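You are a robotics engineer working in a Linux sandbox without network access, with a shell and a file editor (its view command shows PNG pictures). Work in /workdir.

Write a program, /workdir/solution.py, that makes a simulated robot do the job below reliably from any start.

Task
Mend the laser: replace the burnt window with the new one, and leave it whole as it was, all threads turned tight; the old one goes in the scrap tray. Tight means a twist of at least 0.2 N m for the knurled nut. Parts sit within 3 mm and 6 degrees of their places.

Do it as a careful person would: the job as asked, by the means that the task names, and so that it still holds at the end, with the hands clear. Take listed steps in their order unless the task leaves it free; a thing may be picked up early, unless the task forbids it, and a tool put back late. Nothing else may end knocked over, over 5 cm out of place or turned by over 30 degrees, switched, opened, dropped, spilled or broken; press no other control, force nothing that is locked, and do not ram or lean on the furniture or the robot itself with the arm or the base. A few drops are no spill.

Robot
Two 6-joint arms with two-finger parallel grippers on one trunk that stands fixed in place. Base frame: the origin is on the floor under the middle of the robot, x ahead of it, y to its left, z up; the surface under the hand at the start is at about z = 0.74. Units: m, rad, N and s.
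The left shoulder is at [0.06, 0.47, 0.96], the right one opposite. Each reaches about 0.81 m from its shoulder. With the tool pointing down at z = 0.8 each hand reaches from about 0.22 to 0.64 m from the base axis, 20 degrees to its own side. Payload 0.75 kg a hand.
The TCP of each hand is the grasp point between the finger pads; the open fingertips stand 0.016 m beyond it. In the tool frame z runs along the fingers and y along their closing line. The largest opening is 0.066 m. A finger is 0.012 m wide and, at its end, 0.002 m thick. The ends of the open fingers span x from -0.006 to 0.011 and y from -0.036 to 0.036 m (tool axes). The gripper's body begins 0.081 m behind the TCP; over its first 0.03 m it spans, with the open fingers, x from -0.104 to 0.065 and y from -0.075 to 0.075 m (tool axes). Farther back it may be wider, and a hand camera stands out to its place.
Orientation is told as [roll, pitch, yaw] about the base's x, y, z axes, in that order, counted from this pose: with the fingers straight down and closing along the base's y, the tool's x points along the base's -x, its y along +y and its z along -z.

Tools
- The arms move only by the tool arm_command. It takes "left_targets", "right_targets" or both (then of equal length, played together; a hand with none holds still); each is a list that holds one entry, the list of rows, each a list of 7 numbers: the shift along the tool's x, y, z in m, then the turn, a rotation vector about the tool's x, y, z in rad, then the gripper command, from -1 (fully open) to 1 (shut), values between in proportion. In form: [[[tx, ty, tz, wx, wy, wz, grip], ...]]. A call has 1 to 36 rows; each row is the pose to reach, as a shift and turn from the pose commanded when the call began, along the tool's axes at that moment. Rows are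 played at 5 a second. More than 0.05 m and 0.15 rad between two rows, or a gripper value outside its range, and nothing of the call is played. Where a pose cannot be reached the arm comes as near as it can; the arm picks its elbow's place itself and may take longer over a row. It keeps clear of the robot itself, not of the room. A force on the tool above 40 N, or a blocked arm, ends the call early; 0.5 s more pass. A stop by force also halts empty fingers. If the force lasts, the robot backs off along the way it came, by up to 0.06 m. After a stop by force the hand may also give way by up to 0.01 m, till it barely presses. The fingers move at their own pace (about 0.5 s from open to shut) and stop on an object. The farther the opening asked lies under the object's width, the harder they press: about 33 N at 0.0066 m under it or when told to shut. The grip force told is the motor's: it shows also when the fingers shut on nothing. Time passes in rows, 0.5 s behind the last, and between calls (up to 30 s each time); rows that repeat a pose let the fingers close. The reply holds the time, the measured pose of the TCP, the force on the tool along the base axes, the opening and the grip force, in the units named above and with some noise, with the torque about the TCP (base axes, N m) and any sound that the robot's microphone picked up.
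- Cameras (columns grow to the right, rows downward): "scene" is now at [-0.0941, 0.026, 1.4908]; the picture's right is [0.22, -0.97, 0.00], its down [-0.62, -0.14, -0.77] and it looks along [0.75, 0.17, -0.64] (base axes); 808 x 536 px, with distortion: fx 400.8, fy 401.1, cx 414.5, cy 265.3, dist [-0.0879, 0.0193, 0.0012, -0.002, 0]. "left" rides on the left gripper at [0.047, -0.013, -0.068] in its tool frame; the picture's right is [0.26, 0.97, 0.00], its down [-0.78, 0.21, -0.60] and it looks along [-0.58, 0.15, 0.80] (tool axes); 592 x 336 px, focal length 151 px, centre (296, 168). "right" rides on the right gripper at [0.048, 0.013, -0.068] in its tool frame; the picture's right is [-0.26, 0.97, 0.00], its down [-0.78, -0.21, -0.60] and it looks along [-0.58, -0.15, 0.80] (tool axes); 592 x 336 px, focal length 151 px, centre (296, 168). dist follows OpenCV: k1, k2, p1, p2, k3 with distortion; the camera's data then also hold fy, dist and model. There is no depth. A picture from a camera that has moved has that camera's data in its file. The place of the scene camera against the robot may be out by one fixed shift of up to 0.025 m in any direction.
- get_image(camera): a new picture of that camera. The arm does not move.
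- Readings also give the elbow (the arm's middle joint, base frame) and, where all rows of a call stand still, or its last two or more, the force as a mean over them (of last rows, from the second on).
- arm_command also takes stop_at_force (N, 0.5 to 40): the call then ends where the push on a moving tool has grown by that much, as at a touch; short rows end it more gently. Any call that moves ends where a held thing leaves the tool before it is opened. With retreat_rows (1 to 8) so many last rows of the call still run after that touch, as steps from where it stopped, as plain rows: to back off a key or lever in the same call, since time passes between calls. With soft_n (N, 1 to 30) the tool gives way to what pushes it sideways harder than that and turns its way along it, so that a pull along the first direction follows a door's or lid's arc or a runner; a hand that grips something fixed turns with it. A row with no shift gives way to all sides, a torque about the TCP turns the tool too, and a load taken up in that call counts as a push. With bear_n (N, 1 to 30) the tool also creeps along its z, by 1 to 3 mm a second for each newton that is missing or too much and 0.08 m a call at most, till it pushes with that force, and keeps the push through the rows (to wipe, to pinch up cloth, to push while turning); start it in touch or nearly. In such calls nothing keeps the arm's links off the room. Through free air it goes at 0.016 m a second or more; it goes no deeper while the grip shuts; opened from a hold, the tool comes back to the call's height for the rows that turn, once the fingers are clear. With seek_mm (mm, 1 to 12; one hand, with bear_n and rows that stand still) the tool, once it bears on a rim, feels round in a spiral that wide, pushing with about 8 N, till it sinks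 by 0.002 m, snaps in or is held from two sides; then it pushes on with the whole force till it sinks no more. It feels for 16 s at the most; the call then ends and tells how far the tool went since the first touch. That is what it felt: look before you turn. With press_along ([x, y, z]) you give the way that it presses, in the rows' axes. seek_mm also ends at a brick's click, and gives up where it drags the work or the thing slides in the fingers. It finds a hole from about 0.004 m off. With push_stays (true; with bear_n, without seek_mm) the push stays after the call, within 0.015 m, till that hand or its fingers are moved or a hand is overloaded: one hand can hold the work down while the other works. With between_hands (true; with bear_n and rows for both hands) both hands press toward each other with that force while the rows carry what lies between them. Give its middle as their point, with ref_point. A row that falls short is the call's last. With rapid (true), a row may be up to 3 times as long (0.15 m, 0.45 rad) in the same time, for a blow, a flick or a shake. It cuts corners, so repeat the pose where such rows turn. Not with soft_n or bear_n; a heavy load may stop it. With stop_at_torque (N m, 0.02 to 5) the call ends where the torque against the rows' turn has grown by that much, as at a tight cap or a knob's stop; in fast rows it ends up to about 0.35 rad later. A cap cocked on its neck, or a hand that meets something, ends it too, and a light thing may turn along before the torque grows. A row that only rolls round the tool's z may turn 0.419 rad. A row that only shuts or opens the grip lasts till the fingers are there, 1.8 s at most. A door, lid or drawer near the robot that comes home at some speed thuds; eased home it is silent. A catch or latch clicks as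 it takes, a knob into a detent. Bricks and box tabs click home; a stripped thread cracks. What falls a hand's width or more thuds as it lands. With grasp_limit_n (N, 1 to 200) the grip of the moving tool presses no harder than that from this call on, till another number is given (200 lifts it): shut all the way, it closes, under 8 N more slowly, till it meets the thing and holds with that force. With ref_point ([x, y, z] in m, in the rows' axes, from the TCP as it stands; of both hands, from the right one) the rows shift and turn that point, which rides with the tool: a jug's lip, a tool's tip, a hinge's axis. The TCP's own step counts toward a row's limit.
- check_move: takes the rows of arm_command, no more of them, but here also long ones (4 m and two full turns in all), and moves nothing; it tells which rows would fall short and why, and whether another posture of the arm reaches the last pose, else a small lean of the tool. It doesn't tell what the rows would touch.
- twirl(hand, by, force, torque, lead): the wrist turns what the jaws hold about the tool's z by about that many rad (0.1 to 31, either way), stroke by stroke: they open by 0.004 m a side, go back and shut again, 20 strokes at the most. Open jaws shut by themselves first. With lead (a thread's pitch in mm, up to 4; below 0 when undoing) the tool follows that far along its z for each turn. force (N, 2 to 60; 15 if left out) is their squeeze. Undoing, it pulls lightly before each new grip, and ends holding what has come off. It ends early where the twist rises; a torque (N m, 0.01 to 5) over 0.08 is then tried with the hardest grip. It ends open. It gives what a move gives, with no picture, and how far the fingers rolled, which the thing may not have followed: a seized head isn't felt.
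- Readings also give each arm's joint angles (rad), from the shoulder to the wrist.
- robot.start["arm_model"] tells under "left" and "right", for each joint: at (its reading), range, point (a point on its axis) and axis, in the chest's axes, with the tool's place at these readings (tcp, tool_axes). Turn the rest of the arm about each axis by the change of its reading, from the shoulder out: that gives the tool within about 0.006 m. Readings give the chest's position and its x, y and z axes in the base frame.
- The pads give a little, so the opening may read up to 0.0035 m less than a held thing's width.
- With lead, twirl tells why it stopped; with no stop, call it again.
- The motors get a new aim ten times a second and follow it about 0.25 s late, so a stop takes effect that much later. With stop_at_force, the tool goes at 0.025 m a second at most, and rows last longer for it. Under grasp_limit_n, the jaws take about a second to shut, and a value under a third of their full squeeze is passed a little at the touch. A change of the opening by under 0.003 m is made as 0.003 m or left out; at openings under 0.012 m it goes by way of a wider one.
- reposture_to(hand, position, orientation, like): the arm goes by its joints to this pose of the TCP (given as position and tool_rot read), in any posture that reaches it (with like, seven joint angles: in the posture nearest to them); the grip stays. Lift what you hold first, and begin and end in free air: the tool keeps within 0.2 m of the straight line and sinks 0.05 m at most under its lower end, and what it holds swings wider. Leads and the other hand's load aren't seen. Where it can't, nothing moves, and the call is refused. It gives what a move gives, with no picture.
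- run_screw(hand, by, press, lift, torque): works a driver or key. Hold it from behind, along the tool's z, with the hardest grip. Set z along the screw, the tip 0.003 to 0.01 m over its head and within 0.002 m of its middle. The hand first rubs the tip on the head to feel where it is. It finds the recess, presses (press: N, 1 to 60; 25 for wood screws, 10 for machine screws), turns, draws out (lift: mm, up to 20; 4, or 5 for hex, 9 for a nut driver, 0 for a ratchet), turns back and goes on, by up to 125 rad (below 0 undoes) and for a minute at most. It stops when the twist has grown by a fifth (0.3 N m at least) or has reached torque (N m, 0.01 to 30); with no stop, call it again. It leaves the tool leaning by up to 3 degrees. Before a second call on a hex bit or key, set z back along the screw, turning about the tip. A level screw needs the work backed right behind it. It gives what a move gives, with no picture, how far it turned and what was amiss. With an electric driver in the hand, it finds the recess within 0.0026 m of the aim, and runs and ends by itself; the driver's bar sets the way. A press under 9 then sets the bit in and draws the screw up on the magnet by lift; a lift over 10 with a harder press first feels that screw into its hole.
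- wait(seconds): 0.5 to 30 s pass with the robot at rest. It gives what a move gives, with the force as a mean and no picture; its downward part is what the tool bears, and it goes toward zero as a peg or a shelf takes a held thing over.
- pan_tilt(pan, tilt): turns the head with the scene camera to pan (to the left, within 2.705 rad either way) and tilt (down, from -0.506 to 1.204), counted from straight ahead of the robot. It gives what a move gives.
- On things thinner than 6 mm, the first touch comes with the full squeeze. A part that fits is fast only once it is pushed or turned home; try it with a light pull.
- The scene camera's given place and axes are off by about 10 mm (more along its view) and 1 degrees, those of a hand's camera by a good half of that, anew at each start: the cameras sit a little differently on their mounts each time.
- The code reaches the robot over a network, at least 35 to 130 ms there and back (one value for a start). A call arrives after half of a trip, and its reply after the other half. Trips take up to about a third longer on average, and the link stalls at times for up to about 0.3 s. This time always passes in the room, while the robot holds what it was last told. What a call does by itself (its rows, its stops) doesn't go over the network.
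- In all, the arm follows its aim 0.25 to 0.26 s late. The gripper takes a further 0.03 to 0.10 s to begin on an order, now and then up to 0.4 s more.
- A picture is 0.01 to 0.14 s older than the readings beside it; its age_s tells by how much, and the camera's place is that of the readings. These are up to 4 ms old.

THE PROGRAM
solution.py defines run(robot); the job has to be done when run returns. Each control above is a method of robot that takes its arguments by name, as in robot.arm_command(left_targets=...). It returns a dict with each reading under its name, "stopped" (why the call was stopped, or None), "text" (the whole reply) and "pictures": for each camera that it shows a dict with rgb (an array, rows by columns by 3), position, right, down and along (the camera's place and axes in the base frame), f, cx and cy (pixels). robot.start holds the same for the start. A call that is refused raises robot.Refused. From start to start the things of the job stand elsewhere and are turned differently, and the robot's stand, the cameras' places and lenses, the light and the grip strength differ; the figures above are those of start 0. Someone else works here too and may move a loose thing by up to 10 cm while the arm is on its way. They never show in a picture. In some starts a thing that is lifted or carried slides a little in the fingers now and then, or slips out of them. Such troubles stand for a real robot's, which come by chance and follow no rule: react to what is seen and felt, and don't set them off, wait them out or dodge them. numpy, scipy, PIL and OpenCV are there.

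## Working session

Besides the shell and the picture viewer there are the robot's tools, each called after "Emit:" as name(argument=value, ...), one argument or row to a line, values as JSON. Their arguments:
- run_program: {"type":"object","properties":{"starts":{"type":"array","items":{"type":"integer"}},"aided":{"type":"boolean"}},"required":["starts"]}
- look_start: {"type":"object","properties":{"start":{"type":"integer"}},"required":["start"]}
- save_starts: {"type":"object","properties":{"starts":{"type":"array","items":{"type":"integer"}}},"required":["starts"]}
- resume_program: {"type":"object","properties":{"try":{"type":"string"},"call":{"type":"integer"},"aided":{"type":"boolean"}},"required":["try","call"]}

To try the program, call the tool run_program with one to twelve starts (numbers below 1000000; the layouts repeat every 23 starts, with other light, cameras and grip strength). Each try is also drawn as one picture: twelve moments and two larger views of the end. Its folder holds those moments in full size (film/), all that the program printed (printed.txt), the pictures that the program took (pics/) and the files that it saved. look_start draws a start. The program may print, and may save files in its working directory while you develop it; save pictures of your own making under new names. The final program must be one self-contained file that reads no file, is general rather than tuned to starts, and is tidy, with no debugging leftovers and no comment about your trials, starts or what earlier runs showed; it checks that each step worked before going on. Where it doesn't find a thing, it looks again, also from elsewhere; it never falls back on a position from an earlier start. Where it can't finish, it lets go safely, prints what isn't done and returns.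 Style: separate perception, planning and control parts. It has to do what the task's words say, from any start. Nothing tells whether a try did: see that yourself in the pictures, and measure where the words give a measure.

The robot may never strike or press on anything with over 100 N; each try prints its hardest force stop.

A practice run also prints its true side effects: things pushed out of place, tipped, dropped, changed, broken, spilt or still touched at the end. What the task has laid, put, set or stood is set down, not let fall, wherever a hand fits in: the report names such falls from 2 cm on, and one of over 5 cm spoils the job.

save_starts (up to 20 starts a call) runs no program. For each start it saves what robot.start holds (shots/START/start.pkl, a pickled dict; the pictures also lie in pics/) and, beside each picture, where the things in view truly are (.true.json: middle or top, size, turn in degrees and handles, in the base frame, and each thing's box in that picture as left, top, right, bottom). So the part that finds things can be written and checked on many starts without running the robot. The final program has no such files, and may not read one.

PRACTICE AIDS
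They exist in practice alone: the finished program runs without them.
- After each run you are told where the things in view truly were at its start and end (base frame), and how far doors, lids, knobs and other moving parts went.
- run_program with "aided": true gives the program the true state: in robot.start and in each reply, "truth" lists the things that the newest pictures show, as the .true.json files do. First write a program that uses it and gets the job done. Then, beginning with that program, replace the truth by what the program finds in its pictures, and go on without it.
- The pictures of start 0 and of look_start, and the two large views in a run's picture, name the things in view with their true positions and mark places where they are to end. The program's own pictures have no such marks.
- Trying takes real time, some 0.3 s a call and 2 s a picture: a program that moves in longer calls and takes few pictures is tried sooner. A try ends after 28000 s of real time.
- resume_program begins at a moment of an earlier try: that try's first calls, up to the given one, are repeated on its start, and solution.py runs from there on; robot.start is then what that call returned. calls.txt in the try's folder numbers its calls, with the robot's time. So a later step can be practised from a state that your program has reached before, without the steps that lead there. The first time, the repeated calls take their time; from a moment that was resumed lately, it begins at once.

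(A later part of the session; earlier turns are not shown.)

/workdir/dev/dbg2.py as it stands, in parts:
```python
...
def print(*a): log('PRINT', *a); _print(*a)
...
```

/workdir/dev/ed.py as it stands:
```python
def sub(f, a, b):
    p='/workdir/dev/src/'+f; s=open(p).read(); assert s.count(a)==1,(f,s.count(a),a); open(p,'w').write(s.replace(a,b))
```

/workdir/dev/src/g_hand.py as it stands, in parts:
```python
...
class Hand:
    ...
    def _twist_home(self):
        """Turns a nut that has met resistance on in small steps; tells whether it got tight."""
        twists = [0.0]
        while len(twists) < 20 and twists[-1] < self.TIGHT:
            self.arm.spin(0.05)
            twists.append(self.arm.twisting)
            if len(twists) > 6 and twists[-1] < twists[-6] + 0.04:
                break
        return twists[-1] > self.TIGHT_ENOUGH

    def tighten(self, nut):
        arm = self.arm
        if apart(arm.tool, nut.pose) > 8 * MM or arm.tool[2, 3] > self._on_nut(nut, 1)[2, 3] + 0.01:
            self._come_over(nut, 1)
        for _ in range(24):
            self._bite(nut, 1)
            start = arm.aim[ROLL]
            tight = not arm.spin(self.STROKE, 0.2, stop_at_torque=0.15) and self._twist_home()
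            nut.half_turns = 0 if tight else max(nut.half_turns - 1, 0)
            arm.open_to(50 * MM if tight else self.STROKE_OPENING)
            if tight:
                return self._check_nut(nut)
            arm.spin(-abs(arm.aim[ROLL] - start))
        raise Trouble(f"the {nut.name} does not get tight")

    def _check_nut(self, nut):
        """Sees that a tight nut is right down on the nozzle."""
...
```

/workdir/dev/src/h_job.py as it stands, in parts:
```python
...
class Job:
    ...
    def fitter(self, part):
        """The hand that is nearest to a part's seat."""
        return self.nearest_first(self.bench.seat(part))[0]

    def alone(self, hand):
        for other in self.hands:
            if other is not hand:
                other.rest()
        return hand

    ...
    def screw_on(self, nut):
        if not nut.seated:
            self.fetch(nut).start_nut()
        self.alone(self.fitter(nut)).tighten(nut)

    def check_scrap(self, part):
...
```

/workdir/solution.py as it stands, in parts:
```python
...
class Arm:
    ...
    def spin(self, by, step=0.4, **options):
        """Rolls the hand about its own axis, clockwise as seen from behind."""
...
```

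View /workdir/runs/064_start420/film.png

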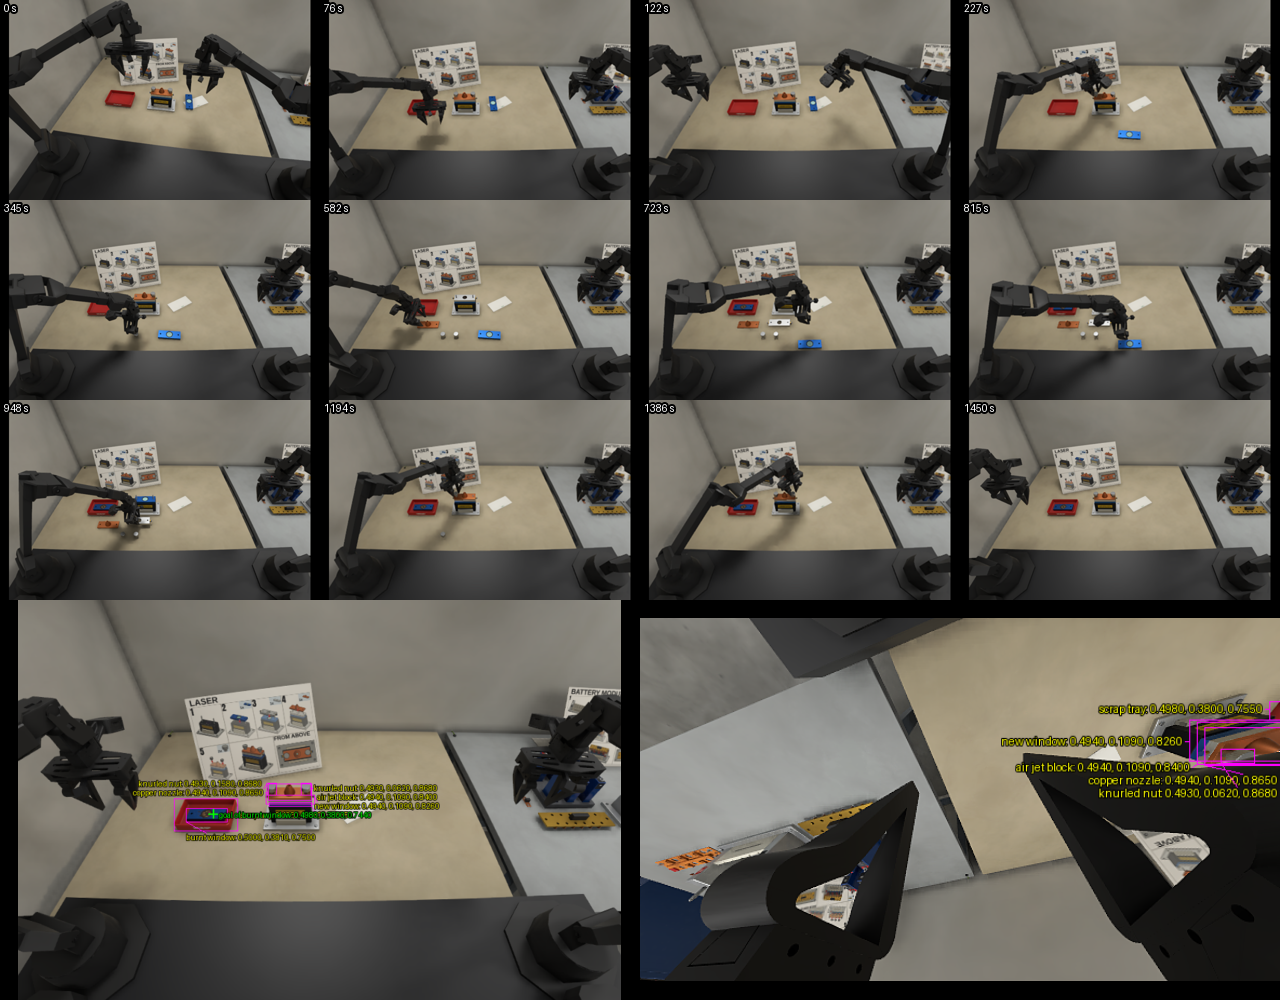

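```bash
cd /workdir; ls runs/064_start420; head -5 runs/064_start420/calls.txt; grep -n -i -E "stop|force" runs/064_start420/calls.txt | head -30; cat runs/064_start420/printed.txt
```

```text
calls.txt
film
film.png
pics
printed.txt
solution.py
1 0.8 s reposture_to
2 4.8 s arm_command
3 5.6 s reposture_to
4 8.3 s arm_command
5 10.1 s arm_command
Could not yet put on the new window: the new window is not where it was.
The laser is mended, and the burnt window lies in the scrap tray.
```

```bash
cd /workdir; cat dev/dbg2.py | head -60; grep -n -i "twist_home" -B14 runs/062_start401/log.txt | tail -70 | cut -c1-200
```

```text
def _wrap(cls, name, show):
    f = getattr(cls, name)
    def g(self, *a, **k):
        n = SPY[0].n
        try: r = f(self, *a, **k)
        except Trouble as e:
            if not getattr(e, 'told', 0): e.told = 1; log(f'!! TROUBLE in {name}: {e}')
            raise
        try: s = show(self, r, SPY[0].n-n, *a, **k)
        except Exception as e: s = f'SHOWFAIL {name} {e}'
        if s: log(s)
        return r
    setattr(cls, name, g)
SPY = []
def _tr(part=None):
    return [(t['name'][:4], (np.array(t['centre'])*1000).round().tolist(), t['yaw'], t['tilt']) for t in SPY[0].truth or [] if 'centre' in t and (part is None or t['name'].split()[-1] == part.name.split()[-1])]
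_P = lambda T: None if T is None else f'{T[:3,3]*1000} {turn_of(T[:3,:3])/DEG}'
_wrap(Fit, '__init__', lambda s, r, n, *a, **k: f'   fit {s.score:.2f} {s.count} ' + ((lambda C: f'{turn_of(C[:3,:3])/DEG} {C[:3,3]*1000}')(inverse(s.pivot) @ s.motion @ s.pivot) if s.count else ''))
_wrap(Eye, 'sight', lambda s, r, n, *a, **k: f'  sight {r} twist {turn_of(s.arm.twist)/DEG} offset {s.arm.offset*1000}')
_wrap(Arm, 'settle', lambda s, r, n, g, *a, **k: f'  settle {r} {n} {gap(s.tool, g)[0]*1000} {gap(s.tool, g)[1]/DEG} st {s.chain.stretch(s.reading):.3f}')
_wrap(Hand, '_check_hold', lambda s, r, n, *a: f'  held {_P(s.arm.tool @ s.hold)} in {s.hold[:3,3]*1000} {_tr(s.load)}')
_wrap(Hand, '_sight', lambda s, r, n, *a, **k: s.load and f'  toseat {gap(s.bench.seat(s.load), s.arm.tool @ s.hold)[0]*1000} tilt {tilt_of(s.arm.tool @ s.hold)/DEG:.1f}')
_follow = follow
def follow(view, part, *a):
    r = _follow(view, part, *a)
    if part.kind is TRAY: log(f'  tray {r} {_P(part.pose)}')
    return r
_wrap(Hand, '_find', lambda s, r, n, p, *a: f'  found {_P(p.pose)} {_tr(p)}')
_wrap(Hand, '_touch_down', lambda s, r, n, *a: f'  touch {r*1000:.1f} {n}')
_wrap(Hand, '_comes_free', lambda s, r, n, *a: f'  free {r} {n}')
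_wrap(Hand, '_twist_home', lambda s, r, n, *a: f'  twist {r} {n} {s.arm.twisting:.2f}')
_wrap(Hand, '_grip', lambda s, r, n, p, g, o: f'  grip {s.arm.opening*1000:.1f} {gap(s.arm.tool, g)[0]*1000} {n}')
_wrap(Hand, 'sees_seated', lambda s, r, n, *a: f'  seated {r}')
_wrap(Job, 'inspect', lambda s, r, n, p, g: f"= inspect {_P(g)} -> {r[0]:.2f} {_P(r[1])} {_tr(p)}")
_wrap(Job, 'search', lambda s, r, n, p, *a: f'= search {p.name} {_P(p.pose)} {_tr(p)}')
for _n in 'calibrate get_bearings topple drag shunt pick lay lay_in_tray lift_off put_on unscrew start_nut tighten'.split():
    _wrap(Hand, _n, lambda s, r, n, *a, _n=_n: f'= {_n} {s.arm.side} done in {n}')
FITS = []
_NAMES = {id(v): k for k, v in dict(BODY=BODY, NUT=NUT.shape, NOZZLE=NOZZLE.shape, BLOCK=BLOCK.shape, WINDOW=WINDOW.shape, TRAY=TRAY.shape, STUD_END=STUD_END, FALLEN_NUT=FALLEN_NUT).items()}
def _raw(things): return [(_NAMES.get(id(sh)) or [(s.corners, s.planes) for s in sh if hasattr(s, 'planes')], T) for sh, T in things]
def _keep(s, r, n, *a, **k):
    if s.things:
        FITS.append(dict(n=SPY[0].n, camera=s.view.camera, screens=_raw(s.view.screens), things=_raw(s.things), pivot=s.pivot, doubt=s.doubt, tries=a[4] if len(a) > 4 else 4, score=s.score, motion=s.motion))
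        pickle.dump(FITS, open('fits.pkl', 'wb'))
_wrap(Fit, '__init__', _keep)
def _dump(job, failed=False):
    b = job.bench
    state = dict(studs=[h.error_at_studs for h in job.hands], without=[p.without and job.steps[0][2] is p and cv2.imencode('.jpg', p.without.rgb, [cv2.IMWRITE_JPEG_QUALITY, 93])[1].tobytes() for p in b.parts], failed=failed, loads=[(h.load and b.parts.index(h.load), h.hold) for h in job.hands], steps=len(job.steps), laser=b.laser, bare=np.packbits(b.bare), error=job.scout.error, parts=[(p.pose, p.seated, p.half_turns) for p in b.parts],
                 hands=[(h.eye.mount, {k: getattr(h.arm, k) for k in 'twist offset order aim sag play grip mass'.split()}) for h in job.hands])
    import zlib, base64
    open(f'state{len(job.steps):02d}_{SPY[0].n}.py', 'w').write('STATE=' + repr(base64.b64encode(zlib.compress(pickle.dumps(state)))) + '\n')
def _restore(job):
    import zlib, base64
    s = pickle.loads(zlib.decompress(base64.b64decode(STATE))); b = job.bench
    b.laser = s['laser']; b.bare = np.unpackbits(s['bare'])[:190*420].reshape(190, 420).astype(bool); job.scout.error = s['error']
    for p, v in zip(b.parts, s['parts']): p.pose, p.seated, p.half_turns = v
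    for h, (m, d) in zip(job.hands, s['hands']): h.eye.mount = m; h.arm.__dict__.update(d); h.error_at_studs = s.get('studs', [0, 0])[h.sign < 0] or (h.arm.twist, h.arm.offset)
    job.steps[:] = job.steps[-s['steps']:]
    for h, (i, hold) in zip(job.hands, s.get('loads', ())): h.load, h.hold = i and b.parts[i], hold
```

```bash
cd /workdir; grep -h "  twist True" runs/05[2-8]_*/log.txt runs/06[0-3]_*/log.txt | awk '{print $NF}' | sort | uniq -c; grep -n "twist True" -B22 runs/062_start401/log.txt | tail -40 | cut -c1-220; cat dev/dbg.py | head -50
```

```text
      1 0.33
     19 0.43
     24 0.44
     21 0.45
     24 0.46
     21 0.47
     12 0.48
      5 0.49
      5 0.50
      5 0.51
      1 0.55
1044-#656 t1156 arm l 2r [ 0.  0. -0.] g1.00  p[443.   58.6 884.9] r[ 0.1  0.5 39.8] F[ 15.5 -15.4   5.2] T[39. 54. -4.] w24.5 gf32.6  
1045-#657 t1160 arm l 16r [ 0.2 -0.1 -0. ] g1.00 {'stop_at_torque': 0.15} p[443.3  59.1 884.6] r[  -0.2   -0.4 -137.1] F[0.5 0.  0. ] T[34. 45.  6.] w24.5 gf33.5  
1046-#658 t1161 arm l 2r [0. 0. 0.] g-0.15  p[443.7  58.5 886.2] r[  -0.1   -0.6 -137.6] F[-12.1  13.3  -3.6] T[-21. -30.   0.] w38.5 gf0.1  
1047-#659 t1163 arm l 8r [ 0.2 -0.1 -0. ] g-0.15  p[442.6  57.7 886.9] r[ 0.2  0.4 39.3] F[ 10.6 -11.2   2.3] T[29. 18. -3.] w38.5 gf0.0  
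1048-#660 t1164 arm l 1r [-1.8  0.1  0.5] g-0.15  p[442.7  57.6 883.9] r[ 0.   0.5 40.1] F[ 12.8 -13.6   1.9] T[24. 30. -4.] w38.5 gf0.1  
1049-  settle True 1 [1.1 0.7 0.7] [ 0.3  0.3 -0.2] st 0.576
1050-#661 t1165 arm l 2r [-0.  0.  0.] g1.00  p[442.6  57.9 883. ] r[ 0.   0.5 40.1] F[ 16.9 -19.2   4.5] T[42. 46.  1.] w24.1 gf32.7  
1051-#662 t1168 arm l 16r [ 0.2 -0.1 -0. ] g1.00 {'stop_at_torque': 0.15} p[442.5  58.8 882.9] r[-0.4  0.6 -3.5] F[-3.6  3.3  0. ] T[-18. -14. -25.] w24.1 gf33.2 stopped in row 5 (left hand): the torque grew by the amoun
1052-#663 t1169 arm l 1r [-0. -0.  0.] g1.00  p[442.4  58.8 883. ] r[-0.3  0.7 -4.1] F[-17.4  18.5  -2.2] T[-30. -27.  27.] w24.1 gf32.9  
1053-#664 t1170 arm l 1r [-0. -0.  0.] g1.00  p[442.5  58.7 883. ] r[-0.2  0.8 -6.6] F[-18.2  19.5  -2.1] T[-34. -17.  27.] w24.1 gf32.9  
1054-#665 t1170 arm l 1r [-0. -0.  0.] g1.00  p[442.8  58.8 882.8] r[-0.4  0.6 -9.6] F[ 15.5 -15.5   9.3] T[37. 32. 31.] w24.1 gf33.2  
1055-#666 t1171 arm l 1r [-0. -0.  0.] g1.00  p[442.7  58.8 882.9] r[ -0.4   0.6 -12.5] F[-16.4  16.4  -2. ] T[-29. -29.  34.] w24.1 gf32.8  
1056-#667 t1172 arm l 1r [-0. -0.  0.] g1.00  p[442.7  58.9 882.9] r[ -0.6   0.7 -15. ] F[-7.1  5.9  0.3] T[ 16. -16.  36.] w24.1 gf32.7  
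1057-#668 t1173 arm l 1r [-0. -0.  0.] g1.00  p[442.8  58.9 882.9] r[ -0.5   0.6 -17.5] F[-7.7  7.   0.1] T[-6. 10. 43.] w24.1 gf33.0  
1058-#669 t1174 arm l 1r [-0. -0.  0.] g1.00  p[442.8  58.9 882.9] r[ -0.4   0.6 -20.5] F[ 2.7 -4.4  0.8] T[23. 34. 44.] w24.1 gf32.8  
1059:  twist True 7 0.44
--
1192-#751 t1337 arm r 16r [ 0.1  0.1 -0. ] g1.00 {'stop_at_torque': 0.15} p[443.9 -39.7 883.3] r[ -1.3  -1.2 -40.4] F[ 1.2  0.5 -0.3] T[  1. -21.   3.] w24.5 gf33.1  
1193-#752 t1338 arm r 2r [ 0. -0.  0.] g-0.15  p[442.6 -40.3 883.3] r[ -1.7  -1.2 -41. ] F[ -9.8 -11.8  -3.8] T[ 26. -17.   7.] w37.4 gf0.1  
1194-#753 t1340 arm r 8r [ 0.1  0.1 -0. ] g-0.15  p[442.7 -39.5 884.6] r[  1.4   1.1 135.7] F[-12.6 -14.8  -3.3] T[ 19. -23.   2.] w37.4 gf0.1  
1195-  settle True 0 [ 0.9  0.4 -0.3] [ 0.3 -0.2  0.5] st 0.594
1196-#754 t1341 arm r 2r [0. 0. 0.] g1.00  p[443.  -39.  885.3] r[  1.2   1.1 136.4] F[-11.8 -14.4  -0.1] T[ 50. -34.   5.] w24.1 gf32.8  
1197-#755 t1345 arm r 16r [ 0.1  0.1 -0. ] g1.00 {'stop_at_torque': 0.15} p[444.  -39.7 884.8] r[ -1.4  -1.1 -40.9] F[-18.5 -21.8  -2.2] T[ 72. -51.   2.] w24.1 gf33.5  
1198-#756 t1347 arm r 2r [ 0. -0.  0.] g-0.15  p[443.7 -39.9 883.2] r[ -1.4  -1.  -41.2] F[10.7 11.9  3.4] T[-28.  12.  -2.] w38.2 gf0.0  
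1199-#757 t1349 arm r 8r [ 0.1  0.1 -0. ] g-0.15  p[442.6 -40.  883.7] r[  1.6   1.1 135.9] F[-11.8 -13.2  -4. ] T[ 25. -18.   0.] w38.2 gf0.0  
1200-  settle True 0 [1.  0.9 0.1] [ 0.4 -0.3  0.3] st 0.594
1201-#758 t1350 arm r 2r [0. 0. 0.] g1.00  p[443.1 -39.1 883.6] r[  1.4   1.  136.4] F[-0.5 -1.8 -0.4] T[-31.  20.  -8.] w24.1 gf32.4  
1202-#759 t1354 arm r 16r [ 0.1  0.1 -0. ] g1.00 {'stop_at_torque': 0.15} p[444.  -39.9 883.2] r[ -1.7  -1.1 -40.7] F[-17.6 -20.6  -3.4] T[ 47. -38.   6.] w24.1 gf33.5  
1203-#760 t1356 arm r 2r [ 0. -0.  0.] g-0.15  p[443.7 -40.5 883.4] r[ -2.   -1.1 -41.1] F[-11.5 -13.6  -3.4] T[ 29. -12.  -1.] w38.2 gf0.1  
1204-#761 t1358 arm r 8r [ 0.1  0.1 -0. ] g-0.15  p[442.7 -39.3 879.8] r[  1.8   1.1 135.7] F[-3.7 -3.7 -2.5] T[10. -6. -1.] w38.2 gf0.1  
1205-#762 t1359 arm r 4r [ 2.2 -0.1  1.9] g-0.15  p[442.3 -39.8 874.7] r[  1.8   1.  136.2] F[14.5 17.2  1.2] T[-35.  14.  -1.] w38.2 gf0.0  
1206-#763 t1361 arm r 4r [-1.  -0.4 -6. ] g-0.15  p[441.9 -40.5 877.4] r[  1.7   1.  136.2] F[17.7 20.3  0.9] T[-29.  15.  -2.] w38.2 gf0.1  
1207-#764 t1362 arm r 1r [ 0.2 -0.6 -2.2] g-0.15  p[442.  -40.  878.3] r[  1.6   1.  136.2] F[-2.4 -1.9 -4.6] T[ 17. -25.  -1.] w38.2 gf0.0  
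1208-#765 t1362 arm r 1r [ 1.5 -0.3 -1.3] g-0.15  p[442.6 -39.8 881.3] r[  1.5   1.  136.2] F[-7.2 -6.9 -4.7] T[ 20. -27.   0.] w38.2 gf0.0  
1209-  settle True 4 [1.  0.7 2. ] [ 0.3 -0.3 -0. ] st 0.593
1210-#766 t1364 arm r 2r [0. 0. 0.] g1.00  p[443.1 -39.3 881.4] r[  1.1   1.  136.1] F[19.5 22.4  2.4] T[-34.  45.   5.] w24.1 gf32.4  
1211-#767 t1366 arm r 16r [ 0.1  0.1 -0. ] g1.00 {'stop_at_torque': 0.15} p[443.4 -39.4 881.7] r[-0.5  1.5 71.7] F[-4.  -5.1  0. ] T[ 20.   4. -32.] w24.1 gf32.4 stopped in row 7 (right hand): the torque grew by the amou
1212-#768 t1366 arm r 1r [ 0. -0. -0.] g1.00  p[443.5 -39.4 881.7] r[-0.5  1.5 72. ] F[2.9 2.4 1. ] T[-29.  13.  34.] w24.1 gf33.0  
1213-#769 t1367 arm r 1r [ 0. -0. -0.] g1.00  p[443.6 -39.3 881.6] r[-0.5  1.4 69.7] F[17.1 17.3  7.5] T[-35.  13.  44.] w24.1 gf32.9  
1214:  twist True 2 0.44
import pickle, time
np.set_printoptions(precision=1, suppress=True, linewidth=220)
LOGF = open('log.txt', 'w')
def log(*a):
    LOGF.write(' '.join(str(x) for x in a)+'\n'); LOGF.flush()
PICS = []
class Spy:
    def __init__(s, robot):
        s._r = robot; s.start = robot.start; s.Refused = robot.Refused; s.n = 0; s.last = robot.start; s.truth = robot.start.get('truth')
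    def __getattr__(s, name):
        f = getattr(s._r, name)
        def call(**k):
            s.n += 1
            try: r = f(**k)
            except Exception as e:
                log(f'#{s.n} {name} REFUSED', e); raise
            if r.get('truth'): s.truth = r['truth']
            if name == 'get_image':
                log(f'#{s.n} image', k['camera'])
                PICS.append(dict(n=s.n, cam=k['camera'], pic={a: b for a, b in r['pictures'][k['camera']].items() if a != 'rgb'}, read={a: b for a, b in s.last.items() if a not in ('pictures', 'text', 'truth')}, truth=r.get('truth')))
                pickle.dump(PICS, open('pics.pkl', 'wb'))
                return r
            if 'left_position' not in r:
                log(f'#{s.n} {name}', r['text'][:300]); return r
            s.last = r
            side = k.get('hand') or ('right' if 'right_targets' in k else 'left')
            o = {a: b for a, b in k.items() if not a.endswith('targets') and a != 'hand'}
            rows = k.get(side + '_targets')
            mv = '' if not rows else f'{len(rows[0])}r {np.array(rows[0][-1][:3])*1000} g{rows[0][-1][6]:.2f}'
            extra = [l for l in r['text'].split('\n') if l and not l.startswith(('time_s', 'left_', 'right_', 'chest', 'head', 'left joints', 'right joints', 'stopped', 'stops so far'))]
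            g = lambda n: np.array(r[f'{side}_{n}'])
            log(f"#{s.n} t{r['time_s']:.0f} {name[:3]} {side[0]} {mv} {o or ''} p{g('position')*1000} r{np.degrees(g('tool_rot'))} F{g('wrist_force')} T{(g('wrist_torque')*100).round()} w{g('width')*1000:.1f} gf{g('gripper_force')}", r['stopped'] or '', extra or '')
            return r
        return call
```

```bash
cd /workdir; cat > /tmp/tidy4.py <<'EOF'
exec(open('/workdir/dev/ed.py').read())
sub('g_hand.py', '''        """Turns a nut that has met resistance on in small steps; tells whether it got tight."""''',
'''        """Turns a nut that has met resistance on in small steps; tells the twist that it takes in the end."""''')
sub('g_hand.py', '''        return twists[-1] > self.TIGHT_ENOUGH
''', '''        return twists[-1]
''')
sub('g_hand.py', '''    def tighten(self, nut):
        arm = self.arm
''', '''    def tighten(self, nut):
        """Screws a nut down, stroke by stroke; tells the twist at which it is tight."""
        arm = self.arm
''')
sub('g_hand.py', '''            tight = not arm.spin(self.STROKE, 0.2, stop_at_torque=0.15) and self._twist_home()
''', '''            twist = 0.0 if arm.spin(self.STROKE, 0.2, stop_at_torque=0.15) else self._twist_home()
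            tight = twist > self.TIGHT_ENOUGH
''')
sub('g_hand.py', '''                return self._check_nut(nut)
''', '''                self._check_nut(nut)
                return twist
''')
sub('h_job.py', '''        self.alone(self.fitter(nut)).tighten(nut)
''', '''        twist = self.alone(self.fitter(nut)).tighten(nut)
        print(f"The {nut.name} is tight at {twist:.2f} N m.")
''')
EOF
python3 /tmp/tidy4.py; sed -i "s/f'  twist {r} {n} {s.arm.twisting:.2f}'/f'  twist {r > 0.3} {n} {s.arm.twisting:.2f}'/" dev/dbg2.py; dev/mk.sh dev/dbg.py dev/dbg2.py; sed -n '/def _twist_home/,/def _check_nut/p' solution.py
```

```text
    def _twist_home(self):
        """Turns a nut that has met resistance on in small steps; tells the twist that it takes in the end."""
        twists = [0.0]
        while len(twists) < 20 and twists[-1] < self.TIGHT:
            self.arm.spin(0.05)
            twists.append(self.arm.twisting)
            if len(twists) > 6 and twists[-1] < twists[-6] + 0.04:
                break
        return twists[-1]

    def tighten(self, nut):
        """Screws a nut down, stroke by stroke; tells the twist at which it is tight."""
        arm = self.arm
        if apart(arm.tool, nut.pose) > 8 * MM or arm.tool[2, 3] > self._on_nut(nut, 1)[2, 3] + 0.01:
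            self._come_over(nut, 1)
        for _ in range(24):
            self._bite(nut, 1)
            start = arm.aim[ROLL]
            twist = 0.0 if arm.spin(self.STROKE, 0.2, stop_at_torque=0.15) else self._twist_home()
            tight = twist > self.TIGHT_ENOUGH
            nut.half_turns = 0 if tight else max(nut.half_turns - 1, 0)
            arm.open_to(50 * MM if tight else self.STROKE_OPENING)
            if tight:
                self._check_nut(nut)
                return twist
            arm.spin(-abs(arm.aim[ROLL] - start))
        raise Trouble(f"the {nut.name} does not get tight")

    def _check_nut(self, nut):
```

Emit:
run_program(
  starts=[425,426,427,428,429,430,431,432,433,434,435,436],
)

```text
start 425: the program ran to its end; ended at 1341 s after 744 calls; force stops 0; side effects: none; picture: runs/065_start425/film.png
truly, at the start (base frame, m): new window middle [0.389, -0.183, 0.75], turned -59.0 degrees; air jet block middle [0.443, 0.01, 0.84], turned -90.0 degrees; copper nozzle middle [0.443, 0.01, 0.865], turned -90.0 degrees; knurled nut middle [0.443, 0.058, 0.868], turned -90.0 degrees; knurled nut middle [0.443, -0.038, 0.868], turned -90.0 degrees; burnt window middle [0.443, 0.01, 0.826], turned -90.0 degrees; scrap tray top [0.448, 0.28, 0.744], turned -90.0 degrees; scrap tray middle [0.448, 0.28, 0.755], turned -90.0 degrees; clean pad middle [0.333, -0.21, 0.742], turned -111.0 degrees
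truly, at the end (base frame, m): new window middle [0.443, 0.009, 0.826], turned -90.0 degrees; air jet block middle [0.444, 0.009, 0.84], turned -90.0 degrees; copper nozzle middle [0.443, 0.009, 0.865], turned -90.0 degrees; knurled nut middle [0.443, 0.058, 0.868], turned 29.0 degrees; knurled nut middle [0.443, -0.038, 0.868], turned 30.0 degrees; burnt window middle [0.451, 0.279, 0.75], turned -90.0 degrees; scrap tray top [0.447, 0.28, 0.744], turned -90.0 degrees; scrap tray middle [0.447, 0.28, 0.755], turned -90.0 degrees; clean pad middle [0.333, -0.21, 0.742], turned -111.0 degrees
Could not yet take off the nozzle: the fingers catch the air jet block as well.
The left nut is tight at 0.44 N m.
The right nut is tight at 0.46 N m.
The laser is mended, and the burnt window lies in the scrap tray.

start 426: the program ran to its end; ended at 1555 s after 880 calls; force stops 1, the hardest at 40 N; side effects: none; picture: runs/065_start426/film.png
truly, at the start (base frame, m): new window middle [0.542, -0.178, 0.75], turned -111.0 degrees; air jet block middle [0.443, 0.01, 0.84], turned -90.0 degrees; copper nozzle middle [0.443, 0.01, 0.865], turned -90.0 degrees; knurled nut middle [0.443, 0.058, 0.868], turned -90.0 degrees; knurled nut middle [0.443, -0.038, 0.868], turned -90.0 degrees; burnt window middle [0.443, 0.01, 0.826], turned -90.0 degrees; scrap tray top [0.448, 0.28, 0.744], turned -90.0 degrees; scrap tray middle [0.448, 0.28, 0.755], turned -90.0 degrees; clean pad middle [0.533, -0.239, 0.742], turned -77.0 degrees
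truly, at the end (base frame, m): new window middle [0.442, 0.009, 0.826], turned -90.0 degrees; air jet block middle [0.443, 0.009, 0.84], turned -90.0 degrees; copper nozzle middle [0.443, 0.009, 0.865], turned -90.0 degrees; knurled nut middle [0.443, 0.058, 0.868], turned 33.0 degrees; knurled nut middle [0.443, -0.038, 0.868], turned 28.0 degrees; burnt window middle [0.451, 0.28, 0.75], turned -90.0 degrees; scrap tray top [0.448, 0.28, 0.744], turned -90.0 degrees; scrap tray middle [0.448, 0.28, 0.755], turned -90.0 degrees; clean pad middle [0.533, -0.239, 0.742], turned -77.0 degrees
Could not yet put on the new window: the new window is not where it was.
The left nut is tight at 0.48 N m.
The right nut is tight at 0.43 N m.
The laser is mended, and the burnt window lies in the scrap tray.

start 427: the program ran to its end; ended at 1390 s after 763 calls; force stops 0; side effects: none; picture: runs/065_start427/film.png
truly, at the start (base frame, m): new window middle [0.403, -0.287, 0.75], turned 90.0 degrees; air jet block middle [0.443, 0.01, 0.84], turned -90.0 degrees; copper nozzle middle [0.443, 0.01, 0.865], turned -90.0 degrees; knurled nut middle [0.443, 0.058, 0.868], turned -90.0 degrees; knurled nut middle [0.443, -0.038, 0.868], turned -90.0 degrees; burnt window middle [0.443, 0.01, 0.826], turned -90.0 degrees; scrap tray top [0.448, 0.28, 0.744], turned -90.0 degrees; scrap tray middle [0.448, 0.28, 0.755], turned -90.0 degrees; clean pad middle [0.362, -0.259, 0.742], turned -77.0 degrees; leaflet middle [0.697, -0.018, 0.873], turned -74.0 degrees
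truly, at the end (base frame, m): new window middle [0.444, 0.01, 0.826], turned 90.0 degrees; air jet block middle [0.444, 0.009, 0.84], turned -90.0 degrees; copper nozzle middle [0.443, 0.009, 0.865], turned -90.0 degrees; knurled nut middle [0.443, 0.058, 0.868], turned 30.0 degrees; knurled nut middle [0.443, -0.038, 0.868], turned 31.0 degrees; burnt window middle [0.452, 0.278, 0.75], turned -90.0 degrees; scrap tray top [0.448, 0.28, 0.744], turned -90.0 degrees; clean pad middle [0.362, -0.259, 0.742], turned -77.0 degrees; scrap tray middle [0.448, 0.28, 0.755], turned -90.0 degrees
Could not yet take off the air jet block: it slipped out of the fingers.
The left nut is tight at 0.45 N m.
The right nut is tight at 0.46 N m.
The laser is mended, and the burnt window lies in the scrap tray.

start 428: the program ran to its end; ended at 1584 s after 897 calls; force stops 1, the hardest at 40 N; side effects: none; picture: runs/065_start428/film.png
truly, at the start (base frame, m): new window middle [0.549, -0.061, 0.749], turned -98.0 degrees; air jet block middle [0.493, 0.11, 0.84], turned -90.0 degrees; copper nozzle middle [0.493, 0.11, 0.865], turned -90.0 degrees; knurled nut middle [0.493, 0.158, 0.868], turned -90.0 degrees; knurled nut middle [0.493, 0.062, 0.868], turned -90.0 degrees; burnt window middle [0.493, 0.11, 0.826], turned -90.0 degrees; scrap tray top [0.498, 0.38, 0.744], turned -90.0 degrees; scrap tray middle [0.498, 0.38, 0.755], turned -90.0 degrees; clean pad middle [0.487, -0.13, 0.742], turned -92.0 degrees
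truly, at the end (base frame, m): new window middle [0.494, 0.109, 0.826], turned -90.0 degrees; air jet block middle [0.494, 0.109, 0.84], turned -90.0 degrees; copper nozzle middle [0.494, 0.109, 0.865], turned -90.0 degrees; knurled nut middle [0.493, 0.158, 0.868], turned -144.0 degrees; knurled nut middle [0.493, 0.062, 0.868], turned 58.0 degrees; burnt window middle [0.5, 0.384, 0.75], turned -90.0 degrees; scrap tray top [0.498, 0.38, 0.744], turned -90.0 degrees; scrap tray middle [0.498, 0.38, 0.755], turned -90.0 degrees
Could not yet screw the left nut tight: the left nut is not where it was.
The left nut is tight at 0.44 N m.
Could not yet screw the right nut tight: the left arm did not get through.
The right nut is tight at 0.44 N m.
The laser is mended, and the burnt window lies in the scrap tray.

start 429: the program ran to its end; ended at 1542 s after 833 calls; force stops 0; side effects: none; picture: runs/065_start429/film.png
truly, at the start (base frame, m): new window middle [0.423, -0.187, 0.749], turned 14.0 degrees; air jet block middle [0.443, 0.01, 0.84], turned -90.0 degrees; copper nozzle middle [0.443, 0.01, 0.865], turned -90.0 degrees; knurled nut middle [0.443, 0.058, 0.868], turned -90.0 degrees; knurled nut middle [0.443, -0.038, 0.868], turned -90.0 degrees; burnt window middle [0.443, 0.01, 0.826], turned -90.0 degrees; scrap tray top [0.448, 0.28, 0.744], turned -90.0 degrees; scrap tray middle [0.448, 0.28, 0.755], turned -90.0 degrees; clean pad middle [0.394, -0.285, 0.742], turned -125.0 degrees
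truly, at the end (base frame, m): new window middle [0.444, 0.009, 0.826], turned 90.0 degrees; air jet block middle [0.444, 0.009, 0.84], turned -90.0 degrees; copper nozzle middle [0.444, 0.009, 0.865], turned -90.0 degrees; knurled nut middle [0.443, 0.058, 0.868], turned 27.0 degrees; knurled nut middle [0.443, -0.038, 0.868], turned 9.0 degrees; burnt window middle [0.45, 0.279, 0.75], turned -90.0 degrees; scrap tray top [0.448, 0.28, 0.744], turned -90.0 degrees; clean pad middle [0.394, -0.285, 0.742], turned -125.0 degrees; scrap tray middle [0.448, 0.28, 0.755], turned -90.0 degrees
Could not yet put on the new window: the new window is not where it was.
The left nut is tight at 0.45 N m.
The right nut is tight at 0.48 N m.
The laser is mended, and the burnt window lies in the scrap tray.

start 430: the program ran to its end; ended at 1394 s after 782 calls; force stops 0; side effects: none; picture: runs/065_start430/film.png
truly, at the start (base frame, m): new window middle [0.305, -0.217, 0.746], turned -38.0 degrees; air jet block middle [0.443, 0.01, 0.84], turned -90.0 degrees; copper nozzle middle [0.443, 0.01, 0.865], turned -90.0 degrees; knurled nut middle [0.443, 0.058, 0.868], turned -90.0 degrees; knurled nut middle [0.443, -0.038, 0.868], turned -90.0 degrees; burnt window middle [0.443, 0.01, 0.826], turned -90.0 degrees; scrap tray top [0.448, 0.28, 0.744], turned -90.0 degrees; clean pad middle [0.428, -0.24, 0.742], turned -90.0 degrees; scrap tray middle [0.448, 0.28, 0.755], turned -90.0 degrees
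truly, at the end (base frame, m): new window middle [0.443, 0.009, 0.826], turned -90.0 degrees; air jet block middle [0.444, 0.009, 0.84], turned -90.0 degrees; copper nozzle middle [0.444, 0.009, 0.865], turned -90.0 degrees; knurled nut middle [0.443, 0.058, 0.868], turned -141.0 degrees; knurled nut middle [0.443, -0.038, 0.868], turned 27.0 degrees; burnt window middle [0.452, 0.283, 0.75], turned -90.0 degrees; scrap tray top [0.449, 0.28, 0.744], turned -91.0 degrees; scrap tray middle [0.449, 0.28, 0.755], turned -91.0 degrees; clean pad middle [0.428, -0.24, 0.742], turned -90.0 degrees
The left nut is tight at 0.48 N m.
The right nut is tight at 0.45 N m.
The laser is mended, and the burnt window lies in the scrap tray.

start 431: the program ran to its end; ended at 1409 s after 756 calls; force stops 0; side effects: none; picture: runs/065_start431/film.png
truly, at the start (base frame, m): new window middle [0.321, -0.063, 0.75], turned 114.0 degrees; air jet block middle [0.443, 0.01, 0.84], turned -90.0 degrees; copper nozzle middle [0.443, 0.01, 0.865], turned -90.0 degrees; knurled nut middle [0.443, 0.058, 0.868], turned -90.0 degrees; knurled nut middle [0.443, -0.038, 0.868], turned -90.0 degrees; burnt window middle [0.443, 0.01, 0.826], turned -90.0 degrees; scrap tray top [0.448, 0.28, 0.744], turned -90.0 degrees; scrap tray middle [0.448, 0.28, 0.755], turned -90.0 degrees; clean pad middle [0.321, -0.112, 0.742], turned -89.0 degrees
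truly, at the end (base frame, m): new window middle [0.443, 0.009, 0.826], turned 90.0 degrees; air jet block middle [0.444, 0.009, 0.84], turned -90.0 degrees; copper nozzle middle [0.444, 0.009, 0.865], turned -90.0 degrees; knurled nut middle [0.443, 0.058, 0.868], turned 29.0 degrees; knurled nut middle [0.443, -0.038, 0.868], turned 11.0 degrees; burnt window middle [0.452, 0.275, 0.75], turned -91.0 degrees; scrap tray top [0.448, 0.28, 0.744], turned -90.0 degrees; scrap tray middle [0.448, 0.28, 0.755], turned -90.0 degrees; clean pad middle [0.321, -0.112, 0.742], turned -89.0 degrees
The left nut is tight at 0.45 N m.
The right nut is tight at 0.45 N m.
The laser is mended, and the burnt window lies in the scrap tray.

start 432: the program ran to its end; ended at 1418 s after 793 calls; force stops 0; side effects: none; picture: runs/065_start432/film.png
truly, at the start (base frame, m): new window middle [0.302, -0.156, 0.746], turned -136.0 degrees; air jet block middle [0.443, 0.01, 0.84], turned -90.0 degrees; copper nozzle middle [0.443, 0.01, 0.865], turned -90.0 degrees; knurled nut middle [0.443, 0.058, 0.868], turned -90.0 degrees; knurled nut middle [0.443, -0.038, 0.868], turned -90.0 degrees; burnt window middle [0.443, 0.01, 0.826], turned -90.0 degrees; scrap tray top [0.448, 0.28, 0.744], turned -90.0 degrees; clean pad middle [0.428, -0.24, 0.742], turned -90.0 degrees; scrap tray middle [0.448, 0.28, 0.755], turned -90.0 degrees
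truly, at the end (base frame, m): new window middle [0.443, 0.009, 0.826], turned 90.0 degrees; air jet block middle [0.444, 0.009, 0.84], turned -90.0 degrees; copper nozzle middle [0.444, 0.009, 0.865], turned -90.0 degrees; knurled nut middle [0.443, 0.058, 0.868], turned 22.0 degrees; knurled nut middle [0.443, -0.038, 0.868], turned 28.0 degrees; burnt window middle [0.451, 0.279, 0.75], turned -90.0 degrees; scrap tray top [0.448, 0.28, 0.744], turned -90.0 degrees; scrap tray middle [0.448, 0.28, 0.755], turned -90.0 degrees; clean pad middle [0.428, -0.24, 0.742], turned -90.0 degrees
Could not yet put on the nozzle: it slipped out of the fingers.
The left nut is tight at 0.57 N m.
The right nut is tight at 0.45 N m.
The laser is mended, and the burnt window lies in the scrap tray.

start 433: the program ran to its end; ended at 1426 s after 783 calls; force stops 0; side effects: none; picture: runs/065_start433/film.png
truly, at the start (base frame, m): new window middle [0.292, -0.016, 0.746], turned -58.0 degrees; air jet block middle [0.443, 0.01, 0.84], turned -90.0 degrees; copper nozzle middle [0.443, 0.01, 0.865], turned -90.0 degrees; knurled nut middle [0.443, 0.058, 0.868], turned -90.0 degrees; knurled nut middle [0.443, -0.038, 0.868], turned -90.0 degrees; burnt window middle [0.443, 0.01, 0.826], turned -90.0 degrees; scrap tray top [0.448, 0.28, 0.744], turned -90.0 degrees; clean pad middle [0.428, -0.24, 0.742], turned -90.0 degrees; scrap tray middle [0.448, 0.28, 0.755], turned -90.0 degrees
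truly, at the end (base frame, m): new window middle [0.443, 0.011, 0.826], turned 90.0 degrees; air jet block middle [0.444, 0.011, 0.84], turned -90.0 degrees; copper nozzle middle [0.444, 0.009, 0.865], turned -90.0 degrees; knurled nut middle [0.443, 0.058, 0.868], turned 28.0 degrees; knurled nut middle [0.443, -0.038, 0.868], turned 30.0 degrees; burnt window middle [0.45, 0.279, 0.75], turned -90.0 degrees; scrap tray top [0.448, 0.28, 0.744], turned -90.0 degrees; scrap tray middle [0.448, 0.28, 0.755], turned -90.0 degrees; clean pad middle [0.428, -0.24, 0.742], turned -90.0 degrees
Could not yet put on the nozzle: it slipped out of the fingers.
The left nut is tight at 0.46 N m.
The right nut is tight at 0.44 N m.
The laser is mended, and the burnt window lies in the scrap tray.

start 434: the program ran to its end; ended at 1166 s after 631 calls; force stops 0; side effects: none; picture: runs/065_start434/film.png
truly, at the start (base frame, m): new window middle [0.312, -0.013, 0.746], turned -138.0 degrees; air jet block middle [0.443, 0.11, 0.84], turned -90.0 degrees; copper nozzle middle [0.443, 0.11, 0.865], turned -90.0 degrees; knurled nut middle [0.443, 0.158, 0.868], turned -90.0 degrees; knurled nut middle [0.443, 0.062, 0.868], turned -90.0 degrees; burnt window middle [0.443, 0.11, 0.826], turned -90.0 degrees; scrap tray top [0.448, 0.38, 0.744], turned -90.0 degrees; clean pad middle [0.428, -0.14, 0.742], turned -90.0 degrees; scrap tray middle [0.448, 0.38, 0.755], turned -90.0 degrees
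truly, at the end (base frame, m): new window middle [0.444, 0.109, 0.826], turned 90.0 degrees; air jet block middle [0.444, 0.109, 0.84], turned -90.0 degrees; copper nozzle middle [0.444, 0.109, 0.865], turned -90.0 degrees; knurled nut middle [0.443, 0.158, 0.868], turned 31.0 degrees; knurled nut middle [0.443, 0.062, 0.868], turned 24.0 degrees; burnt window middle [0.451, 0.381, 0.75], turned -91.0 degrees; scrap tray top [0.448, 0.38, 0.744], turned -90.0 degrees; scrap tray middle [0.448, 0.38, 0.755], turned -90.0 degrees; clean pad middle [0.428, -0.14, 0.742], turned -90.0 degrees
The left nut is tight at 0.46 N m.
The right nut is tight at 0.47 N m.
The laser is mended, and the burnt window lies in the scrap tray.

start 435: the program ran to its end; ended at 1251 s after 718 calls; force stops 0; side effects: none; picture: runs/065_start435/film.png
truly, at the start (base frame, m): new window middle [0.333, -0.001, 0.75], turned -123.0 degrees; air jet block middle [0.493, 0.11, 0.84], turned -90.0 degrees; copper nozzle middle [0.493, 0.11, 0.865], turned -90.0 degrees; knurled nut middle [0.493, 0.158, 0.868], turned -90.0 degrees; knurled nut middle [0.493, 0.062, 0.868], turned -90.0 degrees; burnt window middle [0.493, 0.11, 0.826], turned -90.0 degrees; scrap tray top [0.498, 0.38, 0.744], turned -90.0 degrees; clean pad middle [0.337, -0.055, 0.742], turned -94.0 degrees; scrap tray middle [0.498, 0.38, 0.755], turned -90.0 degrees
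truly, at the end (base frame, m): new window middle [0.494, 0.109, 0.826], turned -90.0 degrees; air jet block middle [0.494, 0.109, 0.84], turned -90.0 degrees; copper nozzle middle [0.494, 0.109, 0.865], turned -90.0 degrees; knurled nut middle [0.493, 0.158, 0.868], turned 25.0 degrees; knurled nut middle [0.493, 0.062, 0.868], turned -132.0 degrees; burnt window middle [0.501, 0.382, 0.75], turned -90.0 degrees; scrap tray top [0.498, 0.38, 0.744], turned -90.0 degrees; scrap tray middle [0.498, 0.38, 0.755], turned -90.0 degrees
The left nut is tight at 0.47 N m.
The right nut is tight at 0.52 N m.
The laser is mended, and the burnt window lies in the scrap tray.

start 436: the program ran to its end; ended at 1372 s after 808 calls; force stops 1, the hardest at 40 N; side effects: none; picture: runs/065_start436/film.png
truly, at the start (base frame, m): new window middle [0.438, -0.294, 0.75], turned 135.0 degrees; air jet block middle [0.443, 0.01, 0.84], turned -90.0 degrees; copper nozzle middle [0.443, 0.01, 0.865], turned -90.0 degrees; knurled nut middle [0.443, 0.058, 0.868], turned -90.0 degrees; knurled nut middle [0.443, -0.038, 0.868], turned -90.0 degrees; burnt window middle [0.443, 0.01, 0.826], turned -90.0 degrees; scrap tray top [0.448, 0.28, 0.744], turned -90.0 degrees; clean pad middle [0.409, -0.257, 0.742], turned -104.0 degrees; scrap tray middle [0.448, 0.28, 0.755], turned -90.0 degrees
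truly, at the end (base frame, m): new window middle [0.444, 0.009, 0.826], turned 90.0 degrees; air jet block middle [0.444, 0.009, 0.84], turned -90.0 degrees; copper nozzle middle [0.443, 0.009, 0.865], turned -90.0 degrees; knurled nut middle [0.443, 0.058, 0.868], turned 26.0 degrees; knurled nut middle [0.443, -0.038, 0.868], turned 25.0 degrees; burnt window middle [0.449, 0.28, 0.75], turned -89.0 degrees; scrap tray top [0.448, 0.28, 0.744], turned -90.0 degrees; clean pad middle [0.409, -0.257, 0.742], turned -104.0 degrees; scrap tray middle [0.448, 0.28, 0.755], turned -90.0 degrees
Could not yet put on the air jet block: the air jet block is not where it was.
The left nut is tight at 0.47 N m.
The right nut is tight at 0.46 N m.
The laser is mended, and the burnt window lies in the scrap tray.
```

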